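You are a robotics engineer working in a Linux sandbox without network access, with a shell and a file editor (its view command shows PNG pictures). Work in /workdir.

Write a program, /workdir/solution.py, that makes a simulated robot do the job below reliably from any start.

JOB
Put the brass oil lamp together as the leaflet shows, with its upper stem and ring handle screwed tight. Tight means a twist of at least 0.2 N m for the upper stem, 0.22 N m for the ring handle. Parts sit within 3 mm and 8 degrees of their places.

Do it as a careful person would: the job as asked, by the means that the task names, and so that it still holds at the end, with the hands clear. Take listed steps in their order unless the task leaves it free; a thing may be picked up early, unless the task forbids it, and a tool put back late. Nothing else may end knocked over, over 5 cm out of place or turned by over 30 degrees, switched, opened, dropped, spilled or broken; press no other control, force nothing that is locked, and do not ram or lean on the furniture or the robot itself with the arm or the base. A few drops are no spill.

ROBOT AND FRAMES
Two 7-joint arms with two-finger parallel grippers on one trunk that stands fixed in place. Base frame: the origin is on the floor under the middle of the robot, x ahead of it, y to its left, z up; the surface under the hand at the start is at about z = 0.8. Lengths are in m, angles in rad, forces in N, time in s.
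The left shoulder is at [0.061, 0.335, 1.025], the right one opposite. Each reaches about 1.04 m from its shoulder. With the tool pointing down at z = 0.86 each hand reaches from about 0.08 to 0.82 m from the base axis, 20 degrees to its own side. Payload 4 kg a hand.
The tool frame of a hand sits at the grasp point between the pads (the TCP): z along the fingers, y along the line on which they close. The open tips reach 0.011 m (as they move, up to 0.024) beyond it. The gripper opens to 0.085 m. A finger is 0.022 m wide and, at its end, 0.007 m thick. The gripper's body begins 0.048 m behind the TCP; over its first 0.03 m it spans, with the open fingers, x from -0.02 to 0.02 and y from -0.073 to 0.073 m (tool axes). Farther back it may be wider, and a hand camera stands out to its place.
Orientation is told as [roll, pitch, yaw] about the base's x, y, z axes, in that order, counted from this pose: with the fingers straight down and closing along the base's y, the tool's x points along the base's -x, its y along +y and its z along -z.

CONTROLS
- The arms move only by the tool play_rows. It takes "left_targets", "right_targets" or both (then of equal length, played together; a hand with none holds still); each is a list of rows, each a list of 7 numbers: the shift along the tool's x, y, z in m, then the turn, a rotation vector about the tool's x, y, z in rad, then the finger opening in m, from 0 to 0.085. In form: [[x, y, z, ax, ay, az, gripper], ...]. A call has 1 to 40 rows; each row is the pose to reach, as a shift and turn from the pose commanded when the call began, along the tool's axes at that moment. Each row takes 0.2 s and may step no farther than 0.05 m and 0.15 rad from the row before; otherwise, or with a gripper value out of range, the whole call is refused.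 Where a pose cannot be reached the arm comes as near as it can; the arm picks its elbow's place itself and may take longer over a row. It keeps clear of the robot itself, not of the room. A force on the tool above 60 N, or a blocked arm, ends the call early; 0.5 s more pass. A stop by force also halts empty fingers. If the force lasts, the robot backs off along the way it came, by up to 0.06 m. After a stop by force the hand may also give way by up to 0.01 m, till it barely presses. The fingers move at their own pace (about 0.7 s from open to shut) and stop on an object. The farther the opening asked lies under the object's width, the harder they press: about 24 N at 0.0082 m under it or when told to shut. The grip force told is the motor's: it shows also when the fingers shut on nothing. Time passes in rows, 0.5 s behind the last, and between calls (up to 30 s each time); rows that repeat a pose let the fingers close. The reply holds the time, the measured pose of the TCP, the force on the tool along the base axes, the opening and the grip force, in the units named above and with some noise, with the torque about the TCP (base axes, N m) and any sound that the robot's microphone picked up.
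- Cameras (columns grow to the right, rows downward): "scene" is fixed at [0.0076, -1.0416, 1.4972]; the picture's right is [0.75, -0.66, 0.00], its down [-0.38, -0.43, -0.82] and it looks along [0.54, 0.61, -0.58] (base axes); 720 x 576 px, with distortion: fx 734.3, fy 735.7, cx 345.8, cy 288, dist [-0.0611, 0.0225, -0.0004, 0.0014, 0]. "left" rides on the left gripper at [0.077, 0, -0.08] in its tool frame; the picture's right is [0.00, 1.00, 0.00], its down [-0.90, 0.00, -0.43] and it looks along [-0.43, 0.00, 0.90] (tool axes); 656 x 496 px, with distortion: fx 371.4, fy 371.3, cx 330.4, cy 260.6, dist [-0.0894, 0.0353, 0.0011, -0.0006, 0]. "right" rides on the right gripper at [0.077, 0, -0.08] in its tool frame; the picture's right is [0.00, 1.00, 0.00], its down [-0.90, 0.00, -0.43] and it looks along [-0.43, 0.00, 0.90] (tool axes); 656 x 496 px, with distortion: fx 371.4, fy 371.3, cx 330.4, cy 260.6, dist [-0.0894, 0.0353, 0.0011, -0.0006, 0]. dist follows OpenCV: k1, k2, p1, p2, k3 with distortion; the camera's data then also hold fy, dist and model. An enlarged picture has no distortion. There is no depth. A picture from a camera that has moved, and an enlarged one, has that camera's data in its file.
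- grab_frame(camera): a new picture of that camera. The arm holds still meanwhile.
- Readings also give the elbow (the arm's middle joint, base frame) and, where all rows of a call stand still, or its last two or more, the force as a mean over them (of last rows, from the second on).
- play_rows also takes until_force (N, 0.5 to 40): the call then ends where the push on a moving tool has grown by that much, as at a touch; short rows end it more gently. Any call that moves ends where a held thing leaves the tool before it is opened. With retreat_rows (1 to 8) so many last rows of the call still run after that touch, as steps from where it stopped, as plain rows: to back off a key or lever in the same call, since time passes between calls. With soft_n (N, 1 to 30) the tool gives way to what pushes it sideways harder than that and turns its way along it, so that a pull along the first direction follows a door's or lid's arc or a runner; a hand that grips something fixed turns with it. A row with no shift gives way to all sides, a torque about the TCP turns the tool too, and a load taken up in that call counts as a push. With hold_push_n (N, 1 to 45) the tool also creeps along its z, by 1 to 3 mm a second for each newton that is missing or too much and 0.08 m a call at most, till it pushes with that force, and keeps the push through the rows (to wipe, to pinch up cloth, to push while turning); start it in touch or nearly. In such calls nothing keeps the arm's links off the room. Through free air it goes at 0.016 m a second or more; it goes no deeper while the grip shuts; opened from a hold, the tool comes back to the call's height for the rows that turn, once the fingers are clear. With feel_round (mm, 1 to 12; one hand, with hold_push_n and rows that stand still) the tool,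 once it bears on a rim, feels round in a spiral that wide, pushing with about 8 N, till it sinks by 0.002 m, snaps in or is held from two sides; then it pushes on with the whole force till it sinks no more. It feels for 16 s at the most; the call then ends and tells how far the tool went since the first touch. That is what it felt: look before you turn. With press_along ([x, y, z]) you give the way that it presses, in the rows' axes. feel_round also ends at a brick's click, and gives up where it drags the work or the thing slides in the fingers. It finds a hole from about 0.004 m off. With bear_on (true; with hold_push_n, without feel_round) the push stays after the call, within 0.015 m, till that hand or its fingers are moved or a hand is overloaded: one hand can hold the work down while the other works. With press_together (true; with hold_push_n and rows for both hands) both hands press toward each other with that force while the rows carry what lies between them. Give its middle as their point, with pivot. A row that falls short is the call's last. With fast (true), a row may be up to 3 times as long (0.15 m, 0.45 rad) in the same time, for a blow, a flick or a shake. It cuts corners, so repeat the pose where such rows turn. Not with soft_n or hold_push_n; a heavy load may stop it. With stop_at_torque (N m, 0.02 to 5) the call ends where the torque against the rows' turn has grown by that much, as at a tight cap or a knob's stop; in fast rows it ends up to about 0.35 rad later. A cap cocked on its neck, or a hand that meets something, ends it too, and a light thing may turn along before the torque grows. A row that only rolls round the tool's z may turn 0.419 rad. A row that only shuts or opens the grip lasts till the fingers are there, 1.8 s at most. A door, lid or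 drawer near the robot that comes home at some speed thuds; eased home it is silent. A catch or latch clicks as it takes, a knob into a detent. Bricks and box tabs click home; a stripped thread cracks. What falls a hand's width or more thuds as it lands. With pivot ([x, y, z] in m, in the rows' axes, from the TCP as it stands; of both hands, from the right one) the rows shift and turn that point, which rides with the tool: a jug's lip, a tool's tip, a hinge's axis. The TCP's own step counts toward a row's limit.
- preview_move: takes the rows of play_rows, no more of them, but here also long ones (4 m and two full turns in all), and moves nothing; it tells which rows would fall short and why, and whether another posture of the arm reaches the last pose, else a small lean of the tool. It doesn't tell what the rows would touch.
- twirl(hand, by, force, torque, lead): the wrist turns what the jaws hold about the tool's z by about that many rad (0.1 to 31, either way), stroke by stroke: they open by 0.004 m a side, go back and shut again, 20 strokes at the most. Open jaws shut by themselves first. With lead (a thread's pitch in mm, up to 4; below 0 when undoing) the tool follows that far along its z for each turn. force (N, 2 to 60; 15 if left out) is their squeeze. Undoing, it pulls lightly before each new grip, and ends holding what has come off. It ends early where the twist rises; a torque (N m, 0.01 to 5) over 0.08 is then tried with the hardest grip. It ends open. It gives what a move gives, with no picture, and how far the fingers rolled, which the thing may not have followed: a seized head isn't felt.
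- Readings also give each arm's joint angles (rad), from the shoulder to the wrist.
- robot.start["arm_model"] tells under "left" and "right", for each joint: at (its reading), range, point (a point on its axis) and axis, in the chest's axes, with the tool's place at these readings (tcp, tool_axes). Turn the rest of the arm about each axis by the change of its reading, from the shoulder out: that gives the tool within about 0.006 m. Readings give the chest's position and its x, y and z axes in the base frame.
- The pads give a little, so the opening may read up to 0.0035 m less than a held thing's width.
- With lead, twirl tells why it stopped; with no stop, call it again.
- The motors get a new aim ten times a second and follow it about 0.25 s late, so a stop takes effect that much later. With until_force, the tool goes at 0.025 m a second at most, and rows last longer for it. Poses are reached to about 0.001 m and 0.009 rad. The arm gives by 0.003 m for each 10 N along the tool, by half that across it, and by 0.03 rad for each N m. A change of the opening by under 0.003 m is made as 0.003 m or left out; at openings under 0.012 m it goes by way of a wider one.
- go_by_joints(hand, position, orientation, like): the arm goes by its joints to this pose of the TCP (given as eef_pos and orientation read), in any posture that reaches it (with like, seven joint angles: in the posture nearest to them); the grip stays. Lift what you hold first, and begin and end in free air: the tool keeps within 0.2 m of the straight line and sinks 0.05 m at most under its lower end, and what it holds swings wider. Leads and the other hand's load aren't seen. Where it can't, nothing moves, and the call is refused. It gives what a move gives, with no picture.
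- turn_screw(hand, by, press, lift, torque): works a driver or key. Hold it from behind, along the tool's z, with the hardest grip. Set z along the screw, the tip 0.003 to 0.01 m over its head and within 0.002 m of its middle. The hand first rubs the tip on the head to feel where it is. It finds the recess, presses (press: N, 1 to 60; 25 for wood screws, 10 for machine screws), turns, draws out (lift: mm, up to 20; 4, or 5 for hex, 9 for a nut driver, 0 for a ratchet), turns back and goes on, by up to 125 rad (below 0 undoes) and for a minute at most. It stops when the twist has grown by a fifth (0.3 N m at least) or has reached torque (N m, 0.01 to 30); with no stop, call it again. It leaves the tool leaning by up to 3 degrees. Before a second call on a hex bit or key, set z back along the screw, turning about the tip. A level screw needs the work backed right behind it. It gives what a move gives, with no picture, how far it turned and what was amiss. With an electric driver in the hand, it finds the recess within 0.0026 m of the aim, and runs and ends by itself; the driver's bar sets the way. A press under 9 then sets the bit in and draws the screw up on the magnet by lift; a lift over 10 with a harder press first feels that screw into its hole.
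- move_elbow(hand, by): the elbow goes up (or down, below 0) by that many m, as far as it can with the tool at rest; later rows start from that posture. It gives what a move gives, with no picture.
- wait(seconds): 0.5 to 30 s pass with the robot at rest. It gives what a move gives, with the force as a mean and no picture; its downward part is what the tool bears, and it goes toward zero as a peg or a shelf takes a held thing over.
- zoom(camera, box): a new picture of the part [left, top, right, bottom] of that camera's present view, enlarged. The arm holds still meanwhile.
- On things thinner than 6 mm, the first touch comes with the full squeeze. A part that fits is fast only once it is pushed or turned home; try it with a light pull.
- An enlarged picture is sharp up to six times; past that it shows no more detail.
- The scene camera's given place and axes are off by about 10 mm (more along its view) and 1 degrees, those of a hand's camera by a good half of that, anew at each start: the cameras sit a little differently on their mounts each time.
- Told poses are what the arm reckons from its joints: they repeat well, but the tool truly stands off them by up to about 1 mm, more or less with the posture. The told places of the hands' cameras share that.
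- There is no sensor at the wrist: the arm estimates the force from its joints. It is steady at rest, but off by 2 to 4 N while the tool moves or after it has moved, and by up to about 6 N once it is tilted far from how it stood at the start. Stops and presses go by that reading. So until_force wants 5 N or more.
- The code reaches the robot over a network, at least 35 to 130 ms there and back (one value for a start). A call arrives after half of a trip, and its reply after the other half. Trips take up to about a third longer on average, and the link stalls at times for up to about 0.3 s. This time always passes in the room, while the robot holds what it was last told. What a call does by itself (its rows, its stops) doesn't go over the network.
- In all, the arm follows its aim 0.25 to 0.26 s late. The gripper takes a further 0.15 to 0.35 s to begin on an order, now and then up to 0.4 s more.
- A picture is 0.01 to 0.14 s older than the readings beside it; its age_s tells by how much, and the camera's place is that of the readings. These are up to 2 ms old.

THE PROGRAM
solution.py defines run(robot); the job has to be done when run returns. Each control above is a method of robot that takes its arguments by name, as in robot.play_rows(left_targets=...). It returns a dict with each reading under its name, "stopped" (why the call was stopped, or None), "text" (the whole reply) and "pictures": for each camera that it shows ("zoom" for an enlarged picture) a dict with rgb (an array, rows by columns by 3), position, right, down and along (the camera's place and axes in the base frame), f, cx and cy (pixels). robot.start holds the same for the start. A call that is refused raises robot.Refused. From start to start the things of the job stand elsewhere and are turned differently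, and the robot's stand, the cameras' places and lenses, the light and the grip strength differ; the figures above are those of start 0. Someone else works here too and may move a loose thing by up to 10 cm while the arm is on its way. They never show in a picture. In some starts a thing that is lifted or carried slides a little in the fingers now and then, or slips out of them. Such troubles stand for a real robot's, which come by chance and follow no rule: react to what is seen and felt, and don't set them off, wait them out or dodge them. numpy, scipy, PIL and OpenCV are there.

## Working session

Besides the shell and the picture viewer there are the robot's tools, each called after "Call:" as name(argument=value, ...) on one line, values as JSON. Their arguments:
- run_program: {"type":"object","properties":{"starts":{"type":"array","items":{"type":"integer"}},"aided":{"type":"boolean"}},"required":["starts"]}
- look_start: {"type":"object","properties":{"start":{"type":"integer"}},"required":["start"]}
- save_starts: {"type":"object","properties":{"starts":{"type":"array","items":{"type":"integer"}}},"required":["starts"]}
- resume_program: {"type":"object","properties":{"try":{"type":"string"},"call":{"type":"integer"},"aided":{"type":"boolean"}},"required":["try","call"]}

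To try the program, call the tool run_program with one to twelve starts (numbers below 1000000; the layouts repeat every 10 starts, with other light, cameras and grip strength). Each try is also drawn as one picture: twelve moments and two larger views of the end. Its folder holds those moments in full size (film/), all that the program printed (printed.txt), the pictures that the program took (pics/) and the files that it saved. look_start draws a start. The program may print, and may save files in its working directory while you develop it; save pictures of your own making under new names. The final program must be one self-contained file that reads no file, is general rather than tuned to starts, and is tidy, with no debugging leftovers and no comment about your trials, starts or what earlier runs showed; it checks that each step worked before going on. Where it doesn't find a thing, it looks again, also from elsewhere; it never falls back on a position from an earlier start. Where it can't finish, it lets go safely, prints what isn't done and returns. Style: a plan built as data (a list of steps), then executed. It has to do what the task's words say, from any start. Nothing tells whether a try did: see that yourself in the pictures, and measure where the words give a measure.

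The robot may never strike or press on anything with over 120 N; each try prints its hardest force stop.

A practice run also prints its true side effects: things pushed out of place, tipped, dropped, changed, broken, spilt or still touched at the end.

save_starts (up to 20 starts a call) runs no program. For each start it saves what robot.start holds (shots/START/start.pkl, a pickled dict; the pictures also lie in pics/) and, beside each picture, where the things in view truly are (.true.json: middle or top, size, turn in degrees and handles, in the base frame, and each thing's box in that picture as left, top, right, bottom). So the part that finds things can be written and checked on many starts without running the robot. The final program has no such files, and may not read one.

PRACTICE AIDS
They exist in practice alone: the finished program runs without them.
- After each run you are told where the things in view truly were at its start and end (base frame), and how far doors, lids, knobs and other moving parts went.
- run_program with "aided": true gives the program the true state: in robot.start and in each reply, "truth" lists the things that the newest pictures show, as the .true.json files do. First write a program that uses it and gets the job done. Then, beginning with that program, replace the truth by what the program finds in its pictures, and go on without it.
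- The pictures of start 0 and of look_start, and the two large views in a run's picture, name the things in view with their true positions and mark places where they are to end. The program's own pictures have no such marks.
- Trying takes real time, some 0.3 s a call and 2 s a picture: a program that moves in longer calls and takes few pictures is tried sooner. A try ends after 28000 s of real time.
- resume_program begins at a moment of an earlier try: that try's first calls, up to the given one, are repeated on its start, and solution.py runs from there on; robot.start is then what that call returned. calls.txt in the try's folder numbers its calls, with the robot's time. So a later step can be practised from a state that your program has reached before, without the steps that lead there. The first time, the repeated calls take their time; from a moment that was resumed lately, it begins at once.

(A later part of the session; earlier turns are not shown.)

```bash
cd /workdir && cat src/a_math.py src/b_shapes.py src/c_parts.py src/d_view.py src/e_fit.py
```

```text
"""Puts the brass oil lamp together as its leaflet shows."""
import functools
import itertools
from dataclasses import dataclass, field

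import cv2
import numpy as np
from scipy import ndimage, stats
from scipy.sparse import csgraph
from scipy.spatial import ConvexHull, cKDTree
from scipy.spatial.transform import Rotation, Slerp

cv2.setNumThreads(1)

MM = 0.001
DEG = np.pi / 180
EX, EY, UP = np.eye(3)
HANDS = ("left", "right")
SIDE = {"left": 1, "right": -1}


# ---------------------------------------------------------------- poses

def unit(v):
    v = np.asarray(v, float)
    return v / np.maximum(np.linalg.norm(v, axis=-1, keepdims=True), 1e-12)


def ramp(x, zero, one):
    return np.clip((x - zero) / (one - zero), 0, 1)


def rot(vector):
    return Rotation.from_rotvec(vector).as_matrix()


def rotvec(R):
    return Rotation.from_matrix(R).as_rotvec()


def pose(R=np.eye(3), p=(0.0, 0.0, 0.0)):
    """A 4 x 4 pose, or a stack of them."""
    R, p = np.asarray(R), np.asarray(p)
    T = np.zeros(np.broadcast_shapes(R.shape[:-2], p.shape[:-1]) + (4, 4))
    T[..., :3, :3], T[..., :3, 3], T[..., 3, 3] = R, p, 1
    return T


def inv(T):
    R = np.swapaxes(T[..., :3, :3], -1, -2)
    return pose(R, -(R @ T[..., :3, 3:])[..., 0])


def apply(T, points):
    return np.asarray(points) @ T[:3, :3].T + T[:3, 3]


def shifted(T, by):
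    return pose(T[..., :3, :3], T[..., :3, 3] + by)


def spin(angle):
    """A turn about z."""
    return pose(rot(np.multiply.outer(angle, UP)))


def swing(a, b):
    """The shortest rotation that takes direction a to direction b."""
    axis = np.cross(a, b)
    if np.linalg.norm(axis) < 1e-9:
        axis = np.cross(a, (0.6, 0.8, 0.0))
    return rot(unit(axis) * angle_between(a, b))


def angle_between(a, b):
    return np.arccos(np.clip((unit(a) * unit(b)).sum(-1), -1, 1))


def wrap(angle, period=2 * np.pi):
    return (angle + period / 2) % period - period / 2


def heading(T):
    """How far a roughly upright pose is turned about the vertical."""
    return np.arctan2(T[1, 0] - T[0, 1], T[0, 0] + T[1, 1])


def thin_out(points, cell):
    """One point for each cell of a grid."""
    key = np.floor(points / cell).astype(np.int64) @ np.array([1 << 40, 1 << 20, 1])
    return points[np.unique(key, return_index=True)[1]]


# ---------------------------------------------------------------- shapes

def lathe(profile, sides=32, T=np.eye(4), flutes=(0, 0.0)):
    """Rings of vertices for a closed (radius, height) profile given in mm, counterclockwise."""
    r, z = np.array(profile, float).T[:, :, None] * MM
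    a = np.arange(sides) * 2 * np.pi / sides
    r = r * (1 - flutes[1] * np.abs(np.sin(flutes[0] * a / 2)))
    return apply(T, np.stack([r * np.cos(a), r * np.sin(a), z + 0 * a], -1))


def prism(outline, low, high, T=np.eye(4), pocket=None):
    """Rings of vertices for a counterclockwise outline in mm, drawn up from low to high; pocket is (outline, floor)."""
    middle = np.tile(np.mean(outline, 0), (len(outline), 1))
    top = [(pocket[0], high), pocket, (middle, pocket[1])] if pocket else [(middle, high)]
    rings = [np.c_[ring, np.full(len(ring), z)] for ring, z in ((middle, low), (outline, low), (outline, high), *top)]
    return apply(T, np.array(rings) * MM)


def oblong(half_x, half_y, x=0.0, y=0.0):
    return [(x + a * half_x, y + b * half_y) for a, b in ((1, -1), (1, 1), (-1, 1), (-1, -1))]


def tube(a, b, radius):
    """A round bar between two points given in mm."""
    length = np.linalg.norm(np.subtract(b, a))
    T = pose(swing(UP, np.subtract(b, a)), np.array(a) * MM)
    return lathe([(0, 0), (radius, 0), (radius, length), (0, length)], 12, T)


class Shape:
    """A solid made of lofts: its faces, points along its edges and points over its surface."""

    def __init__(self, *lofts):
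        faces, normals, edges = [], [], []
        for V in lofts:
            ahead, above = np.roll(V, -1, 1), np.roll(V, -1, 0)
            quads = np.stack([V, ahead, np.roll(ahead, -1, 0), above], 2)
            N = np.cross(quads[:, :, 2] - V, above - ahead)
            real = np.linalg.norm(N, axis=-1) > 1e-10
            N = unit(N)
            faces.append(quads[real])
            normals.append(N[real])
            for end, axis in ((ahead, 0), (above, 1)):
                keep = real & np.roll(real, 1, axis) & (np.linalg.norm(end - V, axis=-1) > 1e-6)
                edges.append(np.stack([V, end, N, np.roll(N, 1, axis)], 2)[keep])
        self.faces, self.normals = np.concatenate(faces), np.concatenate(normals)
        self.vertices = thin_out(self.faces.reshape(-1, 3), 0.2 * MM)
        self.low, self.high = self.vertices.min(0), self.vertices.max(0)
        self.middle = (self.low + self.high) / 2
        self.radius = np.linalg.norm(self.vertices - self.middle, axis=1).max()
        self._sample_edges(np.concatenate(edges))
        self._clouds = {}

    def _sample_edges(self, edges):
        a, b = edges[:, 0], edges[:, 1]
        length = np.linalg.norm(b - a, axis=1)
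        count = np.ceil(length / np.clip(self.radius / 20, 1 * MM, 2.5 * MM)).astype(int)
        k = np.repeat(np.arange(len(a)), count)
        along = (np.arange(len(k)) - np.repeat(np.cumsum(count) - count, count) + 0.5) / count[k]
        self.edge_at = a[k] + (b - a)[k] * along[:, None]
        self.edge_along, self.edge_length = unit(b - a)[k], (length / count)[k]
        self.edge_normals = edges[k, 2:]
        self.edge_sharp = angle_between(edges[k, 2], edges[k, 3]) > 50 * DEG

    def cloud(self, cell):
        """Points over the surface, about one cell apart."""
        if cell not in self._clouds:
            sides = np.linalg.norm(self.faces - np.roll(self.faces, -1, 1), axis=2)
            counts = np.ceil(np.maximum(sides[:, :2], sides[:, 2:]) / cell * 1.3).astype(int) + 1
            points = []
            for n, m in np.unique(counts, axis=0):
                u, v = (g.ravel() for g in np.meshgrid(np.linspace(0, 1, n), np.linspace(0, 1, m)))
                mix = np.stack([(1 - u) * (1 - v), u * (1 - v), u * v, (1 - u) * v], 1)
                points.append((mix @ self.faces[(counts == (n, m)).all(1)]).reshape(-1, 3))
            self._clouds[cell] = thin_out(np.concatenate(points), cell)
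        return self._clouds[cell]



# ---------------------------------------------------------------- the lamp's parts, in mm, each standing upright

@dataclass(eq=False)
class Kind:
    """A sort of part.

    grips: (width, heading of the closing line in degrees, lowest and highest place that the pads touch).
    turns: how many turns about its axis look alike, 0 for a round part.
    brass: the heights between which it always shows brass.
    """
    name: str
    shape: Shape
    grips: list
    turns: int = 0
    flips: bool = False
    count: int = 1
    brass: tuple = (0, 200)

    @property
    def height(self):
        return self.shape.high[2]


def font_lofts():
    lofts = [lathe([(4.3, 0), (14, 0), (23.6, 5.7), (27.7, 16), (26.6, 24), (25.3, 40), (21.8, 40), (21.8, 6),
                    (7.1, 6), (7.1, 34.3), (4.3, 34.3)])]
    for quarter in spin(np.arange(4) * np.pi / 2):
        lofts += [apply(quarter, loft) for loft in (
            tube((24, 0, 13.9), (42.5, 0, 13.2), 4.7), tube((42.5, 0, 13.2), (55.5, 0, 21), 4.7),
            lathe([(0, 20.9), (5.9, 20.9), (9.1, 25.3), (9.1, 40), (5.3, 40), (5.3, 29), (0, 29)], 20,
                  pose(p=CUP_RADIUS * EX)))]
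    return lofts


def bar_lofts():
    lofts = [lathe([(4.3, 0), (10.4, 0), (10.4, 16), (4.3, 16)])]
    for x in (SLOT_RADIUS / MM, -SLOT_RADIUS / MM):
        lofts += [prism(oblong(21.9, 2.9, np.sign(x) * 30.9), 4.7, 11.3),
                  prism(oblong(5.4, 12.5, x), 0, 16, pocket=(oblong(2.6, 8.6, x), SHADE_SEAT / MM))]
    return lofts


def ring_lofts():
    around = np.arange(16) * np.pi / 8
    return [lathe([(4, 0), (11, 0), (11, 11.5), (6, 17.9), (0, 17.9), (0, 10), (4, 10)], 24),
            lathe(np.c_[16 + 3.2 * np.cos(around), 3.2 * np.sin(around)], 32, pose(rot(EX * np.pi / 2), UP * 34.7 * MM))]


def shade_lofts():
    half = [(8.1, 13.8), (23.6, 28), (26.8, 49.1), (20.4, 65.6)]
    on_edge = pose(np.array([[0.0, 0, 1], [1, 0, 0], [0, 1, 0]]))
    return [prism(half + [(0, 73.3)] + [(-y, z) for y, z in half[::-1]], -1, 1, on_edge),
            prism(oblong(7.7, 6.9, 0, 6.9), -2, 2, on_edge)]


CUP_RADIUS, SLOT_RADIUS = 58 * MM, 58 * MM
FOOT_SEAT, STEM_SEAT, WICK_SEAT, SHADE_SEAT = 28 * MM, 40.3 * MM, 28 * MM, 2.2 * MM

FOOT = Kind("lamp foot", Shape(lathe(
    [(0, 0), (64.6, 0), (64.8, 3.8), (64.1, 6.2), (52, 13.1), (23, 20), (15.7, 23.7), (16.1, 26.1), (16.3, 27.7),
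     (3.6, 27.7), (3.6, 171), (3, 172), (0, 172)], 48)), [(7.8, 0, 125, 145)])
BALUSTER = Kind("baluster", Shape(lathe(
    [(4.4, 0), (13.8, 0), (14, 3.9), (9.1, 7), (14.7, 14.5), (14.8, 17.6), (9.6, 31.7), (12.9, 33.8), (13.1, 38),
     (4.4, 38)])), [(32.5, 0, 13, 19)])
PAN = Kind("drip pan", Shape(lathe(
    [(4.4, 0), (30, 0), (53.7, 7.6), (54.1, 8.3), (52.8, 8.1), (30, 2), (12.1, 2), (12.1, 15.8), (4.4, 15.8)], 48)),
    [(24.2, 0, 7, 16)])
BEAD = Kind("brass bead", Shape(lathe([(4.4, 0), (9, 0), (13.3, 5.1), (13.3, 12.9), (9, 18), (4.4, 18)])),
            [(27, 0, 6, 12)], flips=True)
FONT = Kind("oil font", Shape(*font_lofts()), [(55.4, 45, 15, 24)], turns=4)
WICK = Kind("wick holder", Shape(lathe(
    [(0, 0), (3.5, 0), (4.7, 2), (4.7, 12), (7.8, 12), (7.8, 26.2), (3.2, 28.6), (3.2, 34), (2, 36), (0, 36)], 24)),
    [(15.8, 0, 13, 25)], count=4, brass=(0, 28))
LID = Kind("font lid", Shape(lathe([(4.4, 0), (25.8, 0), (26, 2.8), (20.2, 7.7), (10, 10), (10, 20), (4.4, 20)])),
           [(20, 0, 12, 20)])
STEM = Kind("upper stem", Shape(lathe(
    [(4, 0), (13.1, 0), (13.1, 16.4), (7.1, 20.3), (10.4, 28), (6.8, 34.3), (11.9, 37.4), (11.9, 40.3), (3.8, 40.3),
     (3.8, 74.5), (3.3, 76), (0, 76), (0, 12), (4, 12)], 24)), [(26.2, 0, 7, 16), (7.6, 0, 48, 62)])
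BAR = Kind("shade bar", Shape(*bar_lofts()), [(20.8, 90, 4, 15)], turns=2)
COLLAR = Kind("fluted collar", Shape(
    lathe([(4.8, 1.6), (9, 1.6), (14.5, 5.8), (14.5, 11), (13.7, 12), (4.8, 12)], 32, flutes=(8, 0.107)),
    lathe([(4.4, 1), (5.4, 0), (9.4, 0), (9.4, 1.6), (4.4, 1.6)])), [(29, 0, 5.5, 11.5)], turns=8)
RING = Kind("ring handle", Shape(*ring_lofts()), [(22, 90, 3, 11), (22, 0, 2, 10), (38.4, 0, 32, 38)], turns=2)
SHADE = Kind("lamp shade", Shape(*shade_lofts()), [(2, 0, 50, 62)], turns=2, count=2, brass=(13, 74))
KINDS = (FOOT, FONT, PAN, BAR, SHADE, LID, STEM, RING, BALUSTER, BEAD, COLLAR, WICK)


@dataclass(eq=False)
class Thing:
    kind: Kind
    T: np.ndarray
    mounted: bool = False
    views: list = ()

    @property
    def body(self):
        return self.kind.shape, self.T

    @property
    def middle(self):
        return apply(self.T, self.kind.shape.middle)


# ---------------------------------------------------------------- the gripper, in its tool frame

CAMERA = pose(rot(rotvec(np.array([[0, -0.9026, -0.4305], [1, 0, 0], [0, -0.4305, 0.9026]]))), (0.077, 0.0, -0.081))
WIDE_OPEN = 0.085


def fingertip(gap):
    """How far beyond the TCP the fingers reach."""
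    return np.sqrt(0.05706 ** 2 - (0.0375 - (WIDE_OPEN - gap) / 2) ** 2) - 0.032


def gripper_boxes(gap):
    """Lower and upper corners of boxes that hold the half of the hand at positive y."""
    tip, y = fingertip(gap) / MM, gap / 2 / MM
    boxes = [((-11, y, tip - 38), (11, y + 7.5, tip)),
             ((-8, y, tip - 38), (8, y + 13.5, tip - 12)),
             ((-14, y + 1, tip - 58), (14, y + 32, tip - 36)),
             ((-20, min(y + 1, 7 + y / 3), -48), (20, y + 22, tip - 42)),
             ((-21, -75, -82), (21, 75, -47)),
             ((-54, -30, -122), (0, 30, -78)),
             ((0, -25, -120), (97, 25, -77)),
             ((0, -50, -165), (93, 50, -130)),
             ((-46, -46, -330), (46, 46, -82))]
    return np.moveaxis(np.array(boxes, np.float32), 1, 0) * MM


@functools.cache
def finger_shape(gap_mm):
    low, high = gripper_boxes(gap_mm * MM)[:, :3] / MM
    return Shape(*[prism(oblong((b[0] - a[0]) / 2 + 1.5, (b[1] - a[1]) / 2 + 0.7, 0, side * (a[1] + b[1]) / 2), a[2], b[2] + 1.5)
                   for a, b in zip(low, high) for side in (1, -1)])


def fingers_in(view):
    """The fingers that stand in a hand camera's own picture."""
    return [(finger_shape(round(view.gap / MM)), view.tool)]


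def hand_room(tools, gap, points, most=30 * MM):
    """For each tool pose, how far the hand stays from the nearest of these points; below zero if it is inside."""
    low, high = gripper_boxes(gap)
    room = np.full(len(tools), most)
    points = points.astype(np.float32)
    for first in range(0, len(tools), 40):
        T = tools[first:first + 40].astype(np.float32)
        local = (points - T[:, None, :3, 3]) @ T[:, :3, :3]
        local[..., 1] = np.abs(local[..., 1])
        k, n = np.nonzero(((local > low.min(0) - most) & (local < high.max(0) + most)).all(-1))
        out = np.maximum(low - local[k, n, None], local[k, n, None] - high)
        distance = np.sqrt((np.maximum(out, 0) ** 2).sum(-1)) + np.minimum(out.max(-1), 0)
        np.minimum.at(room, first + k, distance.min(-1, initial=most))
    return room


@functools.lru_cache(64)
def hand_corners(gap):
    """Corners and edge middles of the hand's boxes."""
    low, high = gripper_boxes(gap)
    mix = np.array(list(itertools.product((0, 1), (0, 1), (0, 0.5, 1))))
    half = (low[:, None] + (high - low)[:, None] * mix).reshape(-1, 3)
    return np.concatenate([half, half * (1, -1, 1)])

# ---------------------------------------------------------------- pictures

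class View:
    """One picture without distortion, with the place of its camera."""

    def __init__(self, picture, hand, gap, told_tool):
        self.hand, self.gap, self.told_tool = hand, gap, told_tool
        self.K = np.array([[picture["f"], 0, picture["cx"]],
                           [0, picture.get("fy", picture["f"]), picture["cy"]], [0, 0, 1]])
        self.rgb = np.ascontiguousarray(picture["rgb"])
        if "dist" in picture:
            self.rgb = cv2.undistort(self.rgb, self.K, np.array(picture["dist"]))
        axes = np.stack([picture["right"], picture["down"], picture["along"]], 1)
        self.T = self.told = pose(rot(rotvec(axes)), picture["position"])
        self.tool, self.gain = told_tool, np.ones(3, np.float32)
        self.size = np.array(self.rgb.shape[1::-1])

    @property
    def eye(self):
        return self.T[:3, 3]

    def project(self, points):
        x = (points - self.eye) @ (self.T[:3, :3] @ self.K.T)
        return x[..., :2] / np.maximum(x[..., 2:], 1e-3), x[..., 2]

    def rays(self, uv):
        """Directions in the camera's axes, of depth one."""
        return np.concatenate([uv, np.ones(uv.shape[:-1] + (1,))], -1) @ np.linalg.inv(self.K).T

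    def inside(self, uv, border=2):
        return ((uv >= border) & (uv < self.size - border)).all(-1)

    def onto_plane(self, image, origin, cell, shape):
        """An image of this view as it falls on a level grid; rows run along x, columns along y."""
        grid = np.array([[0, cell, origin[0]], [cell, 0, origin[1]], [0, 0, origin[2]], [0, 0, 1]])
        return cv2.warpPerspective(image, self.K @ inv(self.T)[:3] @ grid, shape[::-1],
                                   flags=cv2.INTER_LINEAR | cv2.WARP_INVERSE_MAP)

    def layers(self):
        """Lightness, two hues and how much like brass each pixel looks."""
        smooth = cv2.GaussianBlur(self.rgb.astype(np.float32), (0, 0), 0.8)
        r, g, b = np.moveaxis(np.log(smooth * self.gain + 12), 2, 0)
        warm, yellow = r - g, g - b
        glint, dark = ramp(smooth[..., 0], 233, 250), ramp(g, 4.6, 3.9)
        printed = ramp(g, 4.6, 4.85) * ramp(warm - 0.1 * yellow, 0.13, 0.07) * (1 - glint)
        brass = ramp(yellow + 0.14 * dark, 0.3, 0.46) * ramp(warm + 0.06 * dark, -0.06, 0.0)
        brass *= ramp(warm - 0.5 * yellow, 0.26, 0.14) * (1 - printed)
        return np.dstack([g, warm, yellow, brass]).astype(np.float32)

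    def brass(self):
        """Two bytes a pixel: how much like brass or a glint on brass it looks, and whether it shows the scene."""
        light, brass = self.layers[..., 0], self.layers[..., 3]
        wide = np.ones((int(self.K[0, 0] / 34) | 1,) * 2)
        glints = np.maximum(cv2.morphologyEx(brass, cv2.MORPH_CLOSE, wide) * ramp(light, 4.9, 5.1), 0.6 * (self.rgb[..., 1] > 247))
        self.forget()
        return (np.dstack([np.maximum(brass, glints), np.ones_like(brass)]) * unhidden(self)[..., None] * 255).astype(np.uint8)

    def forget(self):
        self.__dict__.pop("layers", None)

# ---------------------------------------------------------------- fitting shapes to pictures

def first_hit(view, uv, bodies):
    """The depth at which the rays through these pixels first meet a (shape, pose) of the list."""
    depth = np.full(len(uv), np.inf)
    if not len(uv):
        return depth
    rays, low, high = view.rays(uv), uv.min(0), uv.max(0)
    for shape, T in bodies:
        C = inv(view.T) @ T
        x = apply(C, shape.middle)
        if x[2] > 2 * shape.radius:
            centre, reach = (view.K @ x)[:2] / x[2], 1.6 * view.K[0, 0] * shape.radius / (x[2] - shape.radius)
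            if (centre + reach < low).any() or (centre - reach > high).any():
                continue
        normals = shape.normals @ C[:3, :3].T
        offset = (normals * apply(C, shape.faces[:, 0])).sum(1)
        faces = apply(C, shape.faces[offset < 0].reshape(-1, 3)).reshape(-1, 4, 3)
        normals, offset = normals[offset < 0], offset[offset < 0]
        walls = np.cross(faces, np.roll(faces, -1, 1)).astype(np.float32)
        flat = rays.astype(np.float32)
        within = flat @ walls[:, 0].T <= 0
        for k in (1, 2, 3):
            within &= flat @ walls[:, k].T <= 0
        ray, face = np.nonzero(within)
        np.minimum.at(depth, ray, offset[face] / np.minimum((rays[ray] * normals[face]).sum(1), -1e-9))
    return depth


def visible_edges(view, shape, T, others, most=260):
    """Points on the outline and sharp edges of a shape that a view shows.

    Gives their places, outward directions in the picture, the lengths they stand for and
    whether each lies on the outline against the background.
    """
    sight = unit(shape.edge_at - apply(inv(T), view.eye))
    facing = (shape.edge_normals * sight[:, None]).sum(2)
    contour = facing[:, 0] * facing[:, 1] < 0
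    k = np.nonzero(contour | (shape.edge_sharp & (facing.max(1) < 0)))[0]
    k = k[view.inside(view.project(apply(T, shape.edge_at[k]))[0], 4)]
    share = max(1.0, len(k) / (2 * most))
    k = k[(np.arange(int(len(k) / share)) * share).astype(int)]
    at = apply(T, shape.edge_at[k])
    across = np.cross(shape.edge_along[k], sight[k])
    length = shape.edge_length[k] * np.linalg.norm(across, axis=1) * share
    across = unit(across) * np.where((across * shape.edge_normals[k].sum(1)).sum(1) < 0, -1, 1)[:, None]
    uv, depth = view.project(at)
    tangent = unit(view.project(at + MM * shape.edge_along[k] @ T[:3, :3].T)[0] - uv)
    normal = tangent[:, ::-1] * (1, -1)
    normal *= np.where((normal * (view.project(at + MM * across @ T[:3, :3].T)[0] - uv)).sum(1) < 0, -1, 1)[:, None]
    pixel = (view.K[0, 0] / depth)[:, None]
    own = first_hit(view, uv + normal * pixel * 0.15 * MM, [(shape, T)])
    keep = own > depth - 0.8 * MM
    outline = contour[k] & np.isinf(own)
    if others and keep.any():
        beside = np.concatenate([(uv + normal * pixel * side * MM)[keep] for side in (-0.7, 0.7)])
        keep[keep] = first_hit(view, beside, others).reshape(2, -1).min(0) > depth[keep] - 1 * MM
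    return at[keep], normal[keep], length[keep], outline[keep]


def find_edges(view, at, normal, outline, reach):
    """How far along its normal (m) the picture shows each edge point, and how clearly."""
    uv, depth = view.project(at)
    pixel = view.K[0, 0] / depth
    step = np.maximum(reach * pixel / 12, 0.5)
    index = np.arange(-16, 17)
    line = uv[:, None] + normal[:, None] * (step[:, None] * index)[..., None]
    aside = (normal[:, ::-1] * (1, -1) * np.clip(0.3 * MM * pixel, 0.7, 2.5)[:, None])[:, None]
    profile = sum(cv2.remap(view.layers, (line + side * aside).astype(np.float32), None, cv2.INTER_LINEAR,
                            borderMode=cv2.BORDER_REPLICATE) for side in (-1, 0, 1)) / 3
    wide = (step < 0.8)[:, None, None]
    slope = np.where(wide, profile[:, 6:-2] - profile[:, 2:-6], profile[:, 5:-3] - profile[:, 3:-5])
    contrast = np.sqrt((slope[..., :3] ** 2) @ np.float32([1, 3, 3]))
    total = np.cumsum(profile[..., 3], 1) - profile[..., 3] / 2
    drop = (2 * total[:, 4:-4] - total[:, :-8] - total[:, 8:]) / 4
    strength = contrast / (contrast + 0.35) * np.where(outline[:, None], 0.45 + 0.9 * np.maximum(drop, -0.3), 0.6)
    offset = index[4:-4] * (step / pixel)[:, None]
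    best = (strength * np.exp(-0.5 * (offset / reach) ** 2))[:, 1:-1].argmax(1) + 1
    rows = np.arange(len(at))
    for _ in range(2):
        best = np.clip(best + contrast[rows[:, None], best[:, None] + (-1, 0, 1)].argmax(1) - 1, 1, 23)
    a, b, c = (contrast[rows, best + d] for d in (-1, 0, 1))
    fine = np.clip((a - c) / np.minimum(2 * (a - 2 * b + c), -1e-6), -0.5, 0.5)
    return offset[rows, best] + fine * step / pixel, strength[rows, best]


@dataclass
class Guess:
    """Where a shape is thought to be, and how far that may be off along and about the axes of a frame.

    A fit moves it, and notes for each view how long its visible edges are and how much of them the picture bears out.
    """
    shape: Shape
    T: np.ndarray
    slack: tuple
    frame: np.ndarray = None
    shown: np.ndarray = None
    borne: np.ndarray = None

    @property
    def support(self):
        return self.borne.sum() / max(self.shown.sum(), 1e-9)


def fit(guesses, views, others=(), reaches=(4, 2.5, 1.5, 0.8), drifts=0.0):
    """Moves the guesses till their edges lie on those in the views; drifts tells how far each camera may be off."""
    frames = [pose(p=apply(guess.T, guess.shape.middle)) if guess.frame is None else guess.frame for guess in guesses]
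    starts = [guess.T for guess in guesses]
    drifts = np.repeat(np.broadcast_to(drifts, len(views)), 3)
    prior = np.maximum(np.r_[np.ravel([guess.slack for guess in guesses]), drifts], 1e-6) ** -2
    state = np.zeros(len(prior))
    own, offsets = state[:6 * len(guesses)].reshape(-1, 6), state[6 * len(guesses):].reshape(-1, 3)
    for reach in reaches:
        found = [np.empty((0, 5 + len(state)))]
        for (n, guess), (k, view) in itertools.product(enumerate(guesses), enumerate(views)):
            about = [*others, *((other.shape, other.T) for other in guesses if other is not guess)]
            about = [(shape, shifted(T, offsets[k])) for shape, T in about] + fingers_in(view)
            at, normal, length, outline = visible_edges(view, guess.shape, shifted(guess.T, offsets[k]), about)
            if len(at) >= 3:
                uv, depth = view.project(at)
                push = np.c_[normal, -(normal * view.rays(uv)[:, :2]).sum(1)] @ view.T[:3, :3].T
                local, J = push @ frames[n][:3, :3], np.zeros((len(at), len(state)))
                J[:, 6 * n:6 * n + 6] = np.c_[local, np.cross(apply(inv(frames[n]), at) - own[n, :3], local)]
                J[:, own.size + 3 * k:own.size + 3 * k + 3] = push
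                found.append(np.c_[(*find_edges(view, at, normal, outline, reach * MM), length * np.where(outline, 1.0, 0.6),
                                    depth / view.K[0, 0], np.full(len(at), n * len(views) + k), J)])
        (gap, strength, length, size, pair), J = np.concatenate(found)[:, :5].T, np.concatenate(found)[:, 5:]
        sharp, move = np.maximum(0.15 * MM, 0.45 * size), np.zeros(len(state))
        for tolerance in (0.6, 0.4, 0.25, 0.2, 0.2):
            scale = np.maximum(sharp, tolerance * reach * MM)
            w = np.maximum(strength, 0) * length / (3 * MM) / (scale ** 2 + (gap - J @ move) ** 2) ** 2 * scale ** 2
            move = np.linalg.solve(J.T @ (J * w[:, None]) + np.diag(prior), J.T @ (w * gap) - prior * state)
        offsets += move[own.size:].reshape(-1, 3)
        close = np.exp(-0.5 * ((gap - J @ move) / (2 * sharp)) ** 2) * ramp(strength, 0.05, 0.25)
        shown, borne = (np.bincount(pair.astype(int), length * share, len(guesses) * len(views)).reshape(len(guesses), -1)
                        for share in (1.0, close))
        for n, (guess, step) in enumerate(zip(guesses, move[:own.size].reshape(-1, 6))):
            own[n] = np.r_[own[n, :3] + step[:3], rotvec(rot(step[3:]) @ rot(own[n, 3:]))]
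            guess.T = frames[n] @ pose(rot(own[n, 3:]), own[n, :3]) @ inv(frames[n]) @ starts[n]
            guess.shown, guess.borne = shown[n], borne[n]
```

```bash
cd /workdir && cat src/f_chain.py src/g_arm.py src/h_bench.py
```

```text
# ---------------------------------------------------------------- an arm's kinematics

def euler_zyz(R):
    """Both sets of z-y-z angles of rotations, along a new next to last axis."""
    a, c = np.arctan2(R[..., 1, 2], R[..., 0, 2]), np.arctan2(R[..., 2, 1], -R[..., 2, 0])
    b = np.arccos(np.clip(R[..., 2, 2], -1, 1))
    return np.stack([np.stack([a, b, c], -1), np.stack([a + np.pi, -b, c + np.pi], -1)], -2)


class Chain:
    """Seven joints: a shoulder and a wrist of three each, with an elbow between."""
    SWIVELS = np.linspace(-0.6, 1.2, 7)

    def __init__(self, model, chest, side):
        T = np.eye(4)
        axes, points = [], []
        for axis, point, angle in zip(unit(model["axis"]), np.array(model["point"]), model["at"]):
            axes.append(T[:3, :3] @ axis)
            points.append(apply(T, point))
            T = T @ pose(p=point) @ pose(rot(-angle * axis)) @ pose(p=-point)
        self.home = T @ pose(rot(rotvec(np.array(model["tool_axes"]).T)), model["tcp"])
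        self.axes, self.points, self.chest, self.side = np.array(axes), np.array(points), chest, side
        self.limit = np.array(model["range"])
        self.upper, self.fore, self.hand = np.diff([*self.points[[1, 3, 5], 2], self.home[2, 3]])
        self.shoulder = np.array([*self.points[0, :2], self.points[1, 2]])

    def forward(self, q):
        """Tool poses, joint axes and points on them for a stack of postures."""
        R, t = np.tile(self.chest[:3, :3], (len(q), 1, 1)), np.tile(self.chest[:3, 3], (len(q), 1))
        turns = rot((q[..., None] * self.axes).reshape(-1, 3)).reshape(-1, 7, 3, 3)
        axes, points = np.empty((2, len(q), 7, 3))
        for j in range(7):
            axes[:, j], points[:, j] = R @ self.axes[j], R @ self.points[j] + t
            R = R @ turns[:, j]
            t = points[:, j] - R @ self.points[j]
        return pose(R, t) @ self.home, axes, points

    def strain(self, q):
        """How awkward postures are; endless beyond the joints' ranges."""
        spare = np.minimum(q - self.limit[:, 0], self.limit[:, 1] - q)
        cost = (ramp(spare, 0.7, 0.1) ** 2).sum(-1) + 0.4 * ramp(np.abs(q[..., 5]), 0.4, 0.1)
        cost += 0.03 * (q[..., [0, 2, 4, 6]] ** 2).sum(-1)
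        return np.where((spare > (0.1, 0.1, 0.1, 0.22, 0.1, 0.1, 0.1)).all(-1), cost, np.inf)

    def postures(self, tools):
        """For each tool pose, postures that reach it to a few mm, and how awkward each is."""
        T = inv(self.chest) @ tools
        wrist = T[:, :3, 3] - self.hand * T[:, :3, 2] - self.shoulder
        along = unit(wrist)[:, None]
        bend = np.arccos(np.clip(((wrist ** 2).sum(1) - self.upper ** 2 - self.fore ** 2) / (2 * self.upper * self.fore), -1, 1))
        lift = np.arctan2(self.fore * np.sin(bend), self.upper + self.fore * np.cos(bend))[:, None, None]
        above = unit(UP - along * along[..., 2:])
        out = np.cos(self.SWIVELS)[:, None] * above + np.sin(self.SWIVELS)[:, None] * self.side * np.cross(above, along)
        z, y = np.cos(lift) * along + np.sin(lift) * out, np.cross(out, along)
        upper = np.stack([np.cross(y, z), y, z], -1)
        fore = upper @ rot(np.outer(bend, EY))[:, None]
        q = np.empty((len(T), len(self.SWIVELS), 2, 2, 7))
        q[..., :3], q[..., 3] = euler_zyz(upper)[:, :, :, None], bend[:, None, None, None]
        q[..., 4:] = euler_zyz(np.swapaxes(fore, -1, -2) @ (T[:, :3, :3] @ self.home[:3, :3].T)[:, None])[:, :, None]
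        q = wrap(q * np.sign(self.axes.sum(1)))
        cost = self.strain(q) + 0.35 * (self.SWIVELS[:, None, None] - 0.3) ** 2
        return q.reshape(len(T), -1, 7), cost.reshape(len(T), -1)

    def follow(self, q, tools):
        """The postures that take the tool through these poses with least motion, or None if it falls short."""
        path = []
        for goal in tools:
            for _ in range(14):
                (T,), (axes,), (points,) = self.forward(q[None])
                error = np.r_[goal[:3, 3] - T[:3, 3], 0.3 * rotvec(goal[:3, :3] @ T[:3, :3].T)]
                if np.linalg.norm(error) < 0.3 * MM:
                    break
                J = np.c_[np.cross(axes, T[:3, 3] - points), 0.3 * axes].T
                step = J.T @ np.linalg.solve(J @ J.T + 5e-5 * np.eye(6), error)
                q = q + step * min(1, 0.3 / np.abs(step).max())
            else:
                return None
            if (q < self.limit[:, 0] + 0.04).any() or (q > self.limit[:, 1] - 0.04).any():
                return None
            path.append(q)

    def spine(self, q):
        """Points along the upper arm and the forearm for a stack of postures."""
        shoulder, elbow, wrist = np.moveaxis(self.forward(q)[2][:, [1, 3, 5], None], 1, 0)
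        share = np.linspace(0, 1, 8)[:, None]
        return np.concatenate([shoulder + (elbow - shoulder) * share[3:], elbow + (wrist - elbow) * share[1:]], 1)


# ---------------------------------------------------------------- one arm of the robot

class Trouble(Exception):
    """A move or a check went wrong."""


TOOL_DOWN = np.diag([-1.0, 1.0, -1.0])


def tool_pose(p, yaw, tilt):
    """The tool leaning toward the heading yaw by tilt, with its camera on the upper side."""
    R = spin(np.add(yaw, np.pi))[..., :3, :3] @ TOOL_DOWN @ rot(np.multiply.outer(tilt, EY))
    return pose(R, p)


def between(A, B, step, turn=0.12):
    """Evenly spaced poses on the straight way from A to B, without A."""
    shift, twist = B[:3, 3] - A[:3, 3], rotvec(B[:3, :3] @ A[:3, :3].T)
    count = int(max(1, np.ceil(np.linalg.norm(shift) / step), np.ceil(np.linalg.norm(twist) / turn)))
    share = np.arange(1, count + 1)[:, None] / count
    return pose(rot(share * twist) @ A[:3, :3], A[:3, 3] + share * shift)


class Arm:
    def __init__(self, robot, hand, readings):
        self.robot, self.hand, self.readings = robot, hand, readings
        chest = pose(np.array(readings["chest axes"]).T, readings["chest position"])
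        self.chain = Chain(readings["arm_model"][hand], chest, SIDE[hand])
        self.lens = {key: readings["pictures"][hand][key] for key in ("f", "cx", "cy", "dist")}
        self.mount, self.camera_offset, self.offset = np.eye(4), np.zeros(3), np.zeros(3)
        self.grip, self.gain = WIDE_OPEN, np.ones(3, np.float32)
        self.load = self.hold = self.other = self.rest = None

    def read(self, name):
        return np.array(self.readings[f"{self.hand}_{name}"])

    @property
    def told(self):
        return pose(Rotation.from_euler("xyz", self.read("orientation")).as_matrix() @ TOOL_DOWN, self.read("eef_pos"))

    @property
    def T(self):
        return shifted(self.told, self.offset)

    @property
    def q(self):
        return self.read("joint angles")

    @property
    def gap(self):
        return float(self.read("finger_gap"))

    def call(self, control, **arguments):
        try:
            reply = getattr(self.robot, control)(**arguments)
        except self.robot.Refused as refusal:
            raise Trouble(f"{control} was refused: {refusal}") from None
        self.readings.update({key: value for key, value in reply.items() if key != "pictures"})
        if self.load:
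            self.load.T = self.T @ self.hold
        return reply

    def rows(self, tools, **options):
        """Takes the tool through these poses; tells why it stopped, if it did."""
        for first in range(0, len(tools), 40):
            D = inv(tools[first - 1] if first else self.T) @ tools[first:first + 40]
            rows = np.c_[D[:, :3, 3], rotvec(D[:, :3, :3]), np.full(len(D), self.grip)]
            stopped = self.call("play_rows", **{f"{self.hand}_targets": rows.tolist()}, **options)["stopped"]
            if stopped:
                return stopped
        return None

    def line(self, goal, step=0.02, **options):
        return self.rows(between(self.T, goal, step), **options)

    def still(self, count=1, **options):
        return self.rows(np.array([self.T] * count), **options)

    def settle(self, goal, within=0.5 * MM, tries=3):
        """Corrects what the arm is off by."""
        for _ in range(tries):
            if np.linalg.norm(goal[:3, 3] - self.T[:3, 3]) < within:
                break
            self.line(goal)

    def fingers(self, opening):
        opening = float(np.clip(opening, 0, WIDE_OPEN))
        if opening != self.grip:
            self.grip = opening
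            self.still()

    def swing_to(self, q):
        """Goes by the joints to this posture."""
        T = self.chain.forward(q[None])[0][0]
        angles = Rotation.from_matrix(T[:3, :3] @ TOOL_DOWN).as_euler("xyz")
        return self.call("go_by_joints", hand=self.hand, position=T[:3, 3].tolist(), orientation=angles.tolist(),
                         like=q.tolist())["stopped"]

    def correct(self, view):
        view.T = shifted(view.told @ self.mount, self.camera_offset + self.offset)
        view.tool, view.gain = shifted(view.told_tool, self.offset), self.gain
        return view

    def frame(self):
        picture = self.call("grab_frame", camera=self.hand)["pictures"][self.hand]
        return self.correct(View(picture, self.hand, self.gap, self.told))

    def zoom(self, centre, radius):
        """An enlarged picture of the ball about centre."""
        lens, size = self.lens, np.array([656, 496])
        x = apply(inv(self.T @ CAMERA @ self.mount), centre)
        uv = x[:2] / max(x[2], 0.03)
        spread = min(uv @ uv, 1.5)
        uv = uv * (1 + lens["dist"][0] * spread + lens["dist"][1] * spread ** 2) * lens["f"] + (lens["cx"], lens["cy"])
        half = np.clip(lens["f"] * radius / max(x[2], 0.03), 41, 248) * size / size[1]
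        uv = np.clip(uv, half, size - half)
        box = np.r_[uv - half, uv + half].round().astype(int).tolist()
        picture = self.call("zoom", camera=self.hand, box=box)["pictures"]["zoom"]
        return self.correct(View(picture, self.hand, self.gap, self.told))


# ---------------------------------------------------------------- what stands on the table, and ways round it

MAT_THICKNESS = 14 * MM
SHADE_BLOCK = Shape(prism(oblong(8, 13.5), 0, 13))
FIELD_ORIGIN, FIELD_SIZE = np.array([0.36, -0.64]), np.array([0.70, 1.28])


class Bench:
    """The table with its mats, the lamp's parts and everything else that is in the way."""

    def __init__(self):
        self.table, self.edge = 0.8, (0.0, 0.0)
        self.mats, self.blocks, self.things = [], [], []
        self.clutter, self.spot, self.doubtful = np.empty((0, 3)), None, []

    @property
    def foot(self):
        return next(thing for thing in self.things if thing.kind is FOOT)

    @property
    def missing(self):
        """The sorts of part whose place is not known, once for each piece."""
        return [kind for kind in KINDS for _ in range(kind.count - sum(thing.kind is kind for thing in self.things))]

    def add(self, thing):
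        """Notes a part, and the block that holds it if it is a standing shade."""
        self.things.append(thing)
        T = pose(spin(heading(thing.T))[:3, :3], (*thing.T[:2, 3], self.table + MAT_THICKNESS))
        known = any(np.linalg.norm((block - T)[:2, 3]) < 0.01 for _, block in self.blocks)
        if thing.kind is SHADE and thing.T[2, 2] > 0.95 and not known:
            self.blocks.append((SHADE_BLOCK, T))

    def move_lamp(self, part, T):
        """Notes where a mounted part stands; the others shift with it."""
        for thing in self.things:
            if thing.mounted and thing is not part:
                thing.T = shifted(thing.T, (T - part.T)[:3, 3])
        part.T = T

    def ground(self, points, border=3 * MM):
        """The height of the table or mat under these points."""
        unseen = (np.abs(points[..., 1]) > FIELD_SIZE[1] / 2) | (points[..., 0] > FIELD_ORIGIN[0] + FIELD_SIZE[0] - 0.05)
        height = self.table + np.where(points[..., 0] > np.polyval(self.edge, points[..., 1]) - 0.02, 0.33 * unseen, -0.15)
        for shape, T in self.mats:
            over = (np.abs(apply(inv(T), points)[..., :2]) < shape.high[:2] + border).all(-1)
            height[over] = self.table + MAT_THICKNESS
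        return height

    def bodies(self, without=()):
        return self.mats + self.blocks + [thing.body for thing in self.things if thing not in without]

    def cloud(self, without=(), cell=3 * MM):
        bodies = self.bodies(without)[len(self.mats):]
        y = np.arange(-0.6, 0.6, 0.01)
        edges = [np.c_[np.polyval(self.edge, y) - 0.01, y, self.table + 0 * y]]
        edges += [apply(T, shape.edge_at[shape.edge_at[:, 2] > 0.013][::2]) for shape, T in self.mats]
        return np.concatenate([self.clutter, *edges] + [apply(T, shape.cloud(cell)) for shape, T in bodies])

    def above_ground(self, tools, points):
        """For each tool pose, how high the lowest of these points of the tool stands."""
        at = points @ np.swapaxes(tools[:, :3, :3], 1, 2) + tools[:, None, :3, 3]
        return (at[..., 2] - self.ground(at)).min(1)


class Space:
    """The free space round one arm, as the bench stands now."""
    MARGIN = 22 * MM

    def __init__(self, bench, arm):
        self.bench, self.arm = bench, arm
        self.points = np.concatenate([bench.cloud([arm.load], 6 * MM), self.of_arm(arm.other, arm.other.q)])
        self.tree = cKDTree(self.points)
        self.load = apply(arm.hold, arm.load.kind.shape.cloud(8 * MM)) if arm.load else np.empty((0, 3))
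        self.gap = max(arm.gap, arm.grip)
        self.headroom = max((kind.height for kind in bench.missing), default=0.0)

    @staticmethod
    def of_arm(arm, q):
        """Points round an arm and its hand, with room to spare."""
        shell = unit([d for d in itertools.product((-1, 0, 1), repeat=3) if any(d)])
        links = arm.chain.spine(q[None])[0][:, None] + 0.08 * shell
        hand = apply(arm.chain.forward(q[None])[0][0], hand_corners(WIDE_OPEN))[::3, None] + 0.025 * shell[::3]
        return thin_out(np.concatenate([links.reshape(-1, 3), hand.reshape(-1, 3)]), 0.015)

    def distance(self, points, most):
        return np.minimum(self.tree.query(points, distance_upper_bound=most)[0], most).min(-1, initial=most)

    def room(self, q):
        """For each posture, how far arm, hand and load stay from everything."""
        tools, spine = self.arm.chain.forward(q)[0], self.arm.chain.spine(q)
        load = self.load @ np.swapaxes(tools[:, :3, :3], 1, 2) + tools[:, None, :3, 3]
        return np.min([hand_room(tools, self.gap, self.points), self.distance(load, 0.03),
                       self.bench.above_ground(tools, np.r_[hand_corners(self.gap), self.load]) - self.headroom,
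                       self.distance(spine, 0.1) - 0.06, (spine[..., 2] - self.bench.ground(spine)).min(1) - 0.06], 0)

    def raised(self, q):
        """Postures with the tool drawn back or lifted from where it is at q, and drawn in as far as the reach asks."""
        chain = self.arm.chain
        T = chain.forward(q[None])[0][0]
        inward = unit((apply(chain.chest, chain.shoulder) - T[:3, 3]) * (1, 1, 0))
        rises = self.bench.table + np.array([0.12, 0.2, 0.3, 0.4]) - T[2, 3]
        for shift in [-0.06 * T[:3, 2], 0.04 * UP, *np.outer(rises[rises > 0.05], UP)]:
            for back in (0.0, 0.04, 0.09, 0.16):
                path = chain.follow(q, between(T, shifted(T, shift + back * inward), 0.06))
                if path is not None and np.isfinite(chain.strain(path[-1])):
                    yield path[-1]
                    break

    def scattered(self, start, goal, count):
        """Free postures round the straight way from start to goal, clear of the trunk."""
        chain, chance = self.arm.chain, np.random.default_rng(count)
        q = start + (goal - start) * chance.random((20 * count, 1)) + chance.normal(0, 0.3, (20 * count, 7))
        tools, _, joints = chain.forward(q)
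        q = q[np.isfinite(chain.strain(q)) & (tools[:, 0, 3] > 0.33) & (joints[:, 5, 0] > 0.25) & (joints[:, 3, 1] * chain.side > 0.2)
              & (tools[:, 2, 3] < self.bench.table + 0.55)][:3 * count]
        return list(q[self.room(q) > self.MARGIN][:count]) if len(q) else []

    def route(self, start, goal):
        """Postures from start to goal between which the joints may go evenly, or None."""
        chain, nodes = self.arm.chain, [start, goal]
        ends = chain.forward(np.array(nodes))[0][:, :3, 3]
        at_ends = np.minimum(self.room(np.array(nodes)) - 3 * MM, self.MARGIN)

        @functools.cache
        def clear(i, j):
            q = np.linspace(nodes[i], nodes[j], 3 + int(np.abs(nodes[j] - nodes[i]) @ (30, 30, 25, 25, 14, 14, 5)))
            away = np.linalg.norm(chain.forward(q)[0][:, None, :3, 3] - ends, axis=-1)
            needed = np.minimum((at_ends + 0.12 * away).min(1), self.MARGIN)
            return all((self.room(q[k::5]) >= needed[k::5]).all() for k in range(min(5, len(q))))

        if clear(0, 1):
            return nodes
        for more in (lambda: [q for via in (start, goal, (start + goal) / 2) for q in self.raised(via)],
                     lambda: self.scattered(start, goal, 40)):
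            nodes += more()
            lengths = effort(np.array(nodes)[:, None], np.array(nodes)) + 0.3
            for _ in range(300):
                before, way = csgraph.dijkstra(lengths, indices=0, return_predecessors=True)[1], [1]
                while way[0] > 0:
                    way.insert(0, before[way[0]])
                if way[0] < 0:
                    break
                legs = sorted(zip(way, way[1:]), key=min)
                blocked = next((leg for leg in legs if not clear(*sorted(leg))), None)
                if blocked is None:
                    return [nodes[k] for k in way]
                lengths[blocked] = lengths[blocked[::-1]] = np.inf
        return None


def effort(a, b):
    """A measure of the way between postures."""
    return np.linalg.norm((b - a) * (1, 1, 1, 1, 0.7, 0.7, 0.5), axis=-1)


def go_evenly(arm, goal):
    """Takes the arm to a posture with all joints moving evenly: by rows if it is near, else by the joints."""
    start = arm.q
    pieces = int(np.ceil(np.abs(goal - start) @ (1, 1, 1, 1, 0.6, 0.6, 0.2) / 2.5))
    for q in np.linspace(start, goal, pieces + 1)[1:]:
        tools = arm.chain.forward(np.linspace(arm.q, q, 3 + int(10 * np.abs(q - arm.q).sum())))[0]
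        tools = shifted(tools, arm.T[:3, 3] - tools[0, :3, 3])
        by_rows = arm.chain.follow(arm.q, tools[1::3]) if np.abs(q - arm.q).max() < 0.9 else None
        if by_rows is None or np.abs(by_rows[-1] - q).max() > 0.2:
            try:
                if not arm.swing_to(q):
                    continue
                raise Trouble("the arm was stopped on its way")
            except Trouble:
                if arm.readings["stopped"]:
                    raise
        if arm.rows(spaced(tools)):
            raise Trouble("the arm was stopped on its way")


def spaced(tools, step=0.03, turn=0.11):
    """Poses along a path, as far apart as a row may go."""
    D = inv(tools[:-1]) @ tools[1:]
    length = np.maximum(np.linalg.norm(D[:, :3, 3], axis=1) / step, np.linalg.norm(rotvec(D[:, :3, :3]), axis=1) / turn)
    total = np.r_[0, np.cumsum(length + 1e-6)]
    at = np.linspace(0, total[-1], int(total[-1]) + 2)[1:]
    return pose(Slerp(total, Rotation.from_matrix(tools[:, :3, :3]))(at).as_matrix(),
                np.stack([np.interp(at, total, tools[:, k, 3]) for k in range(3)], 1))
```

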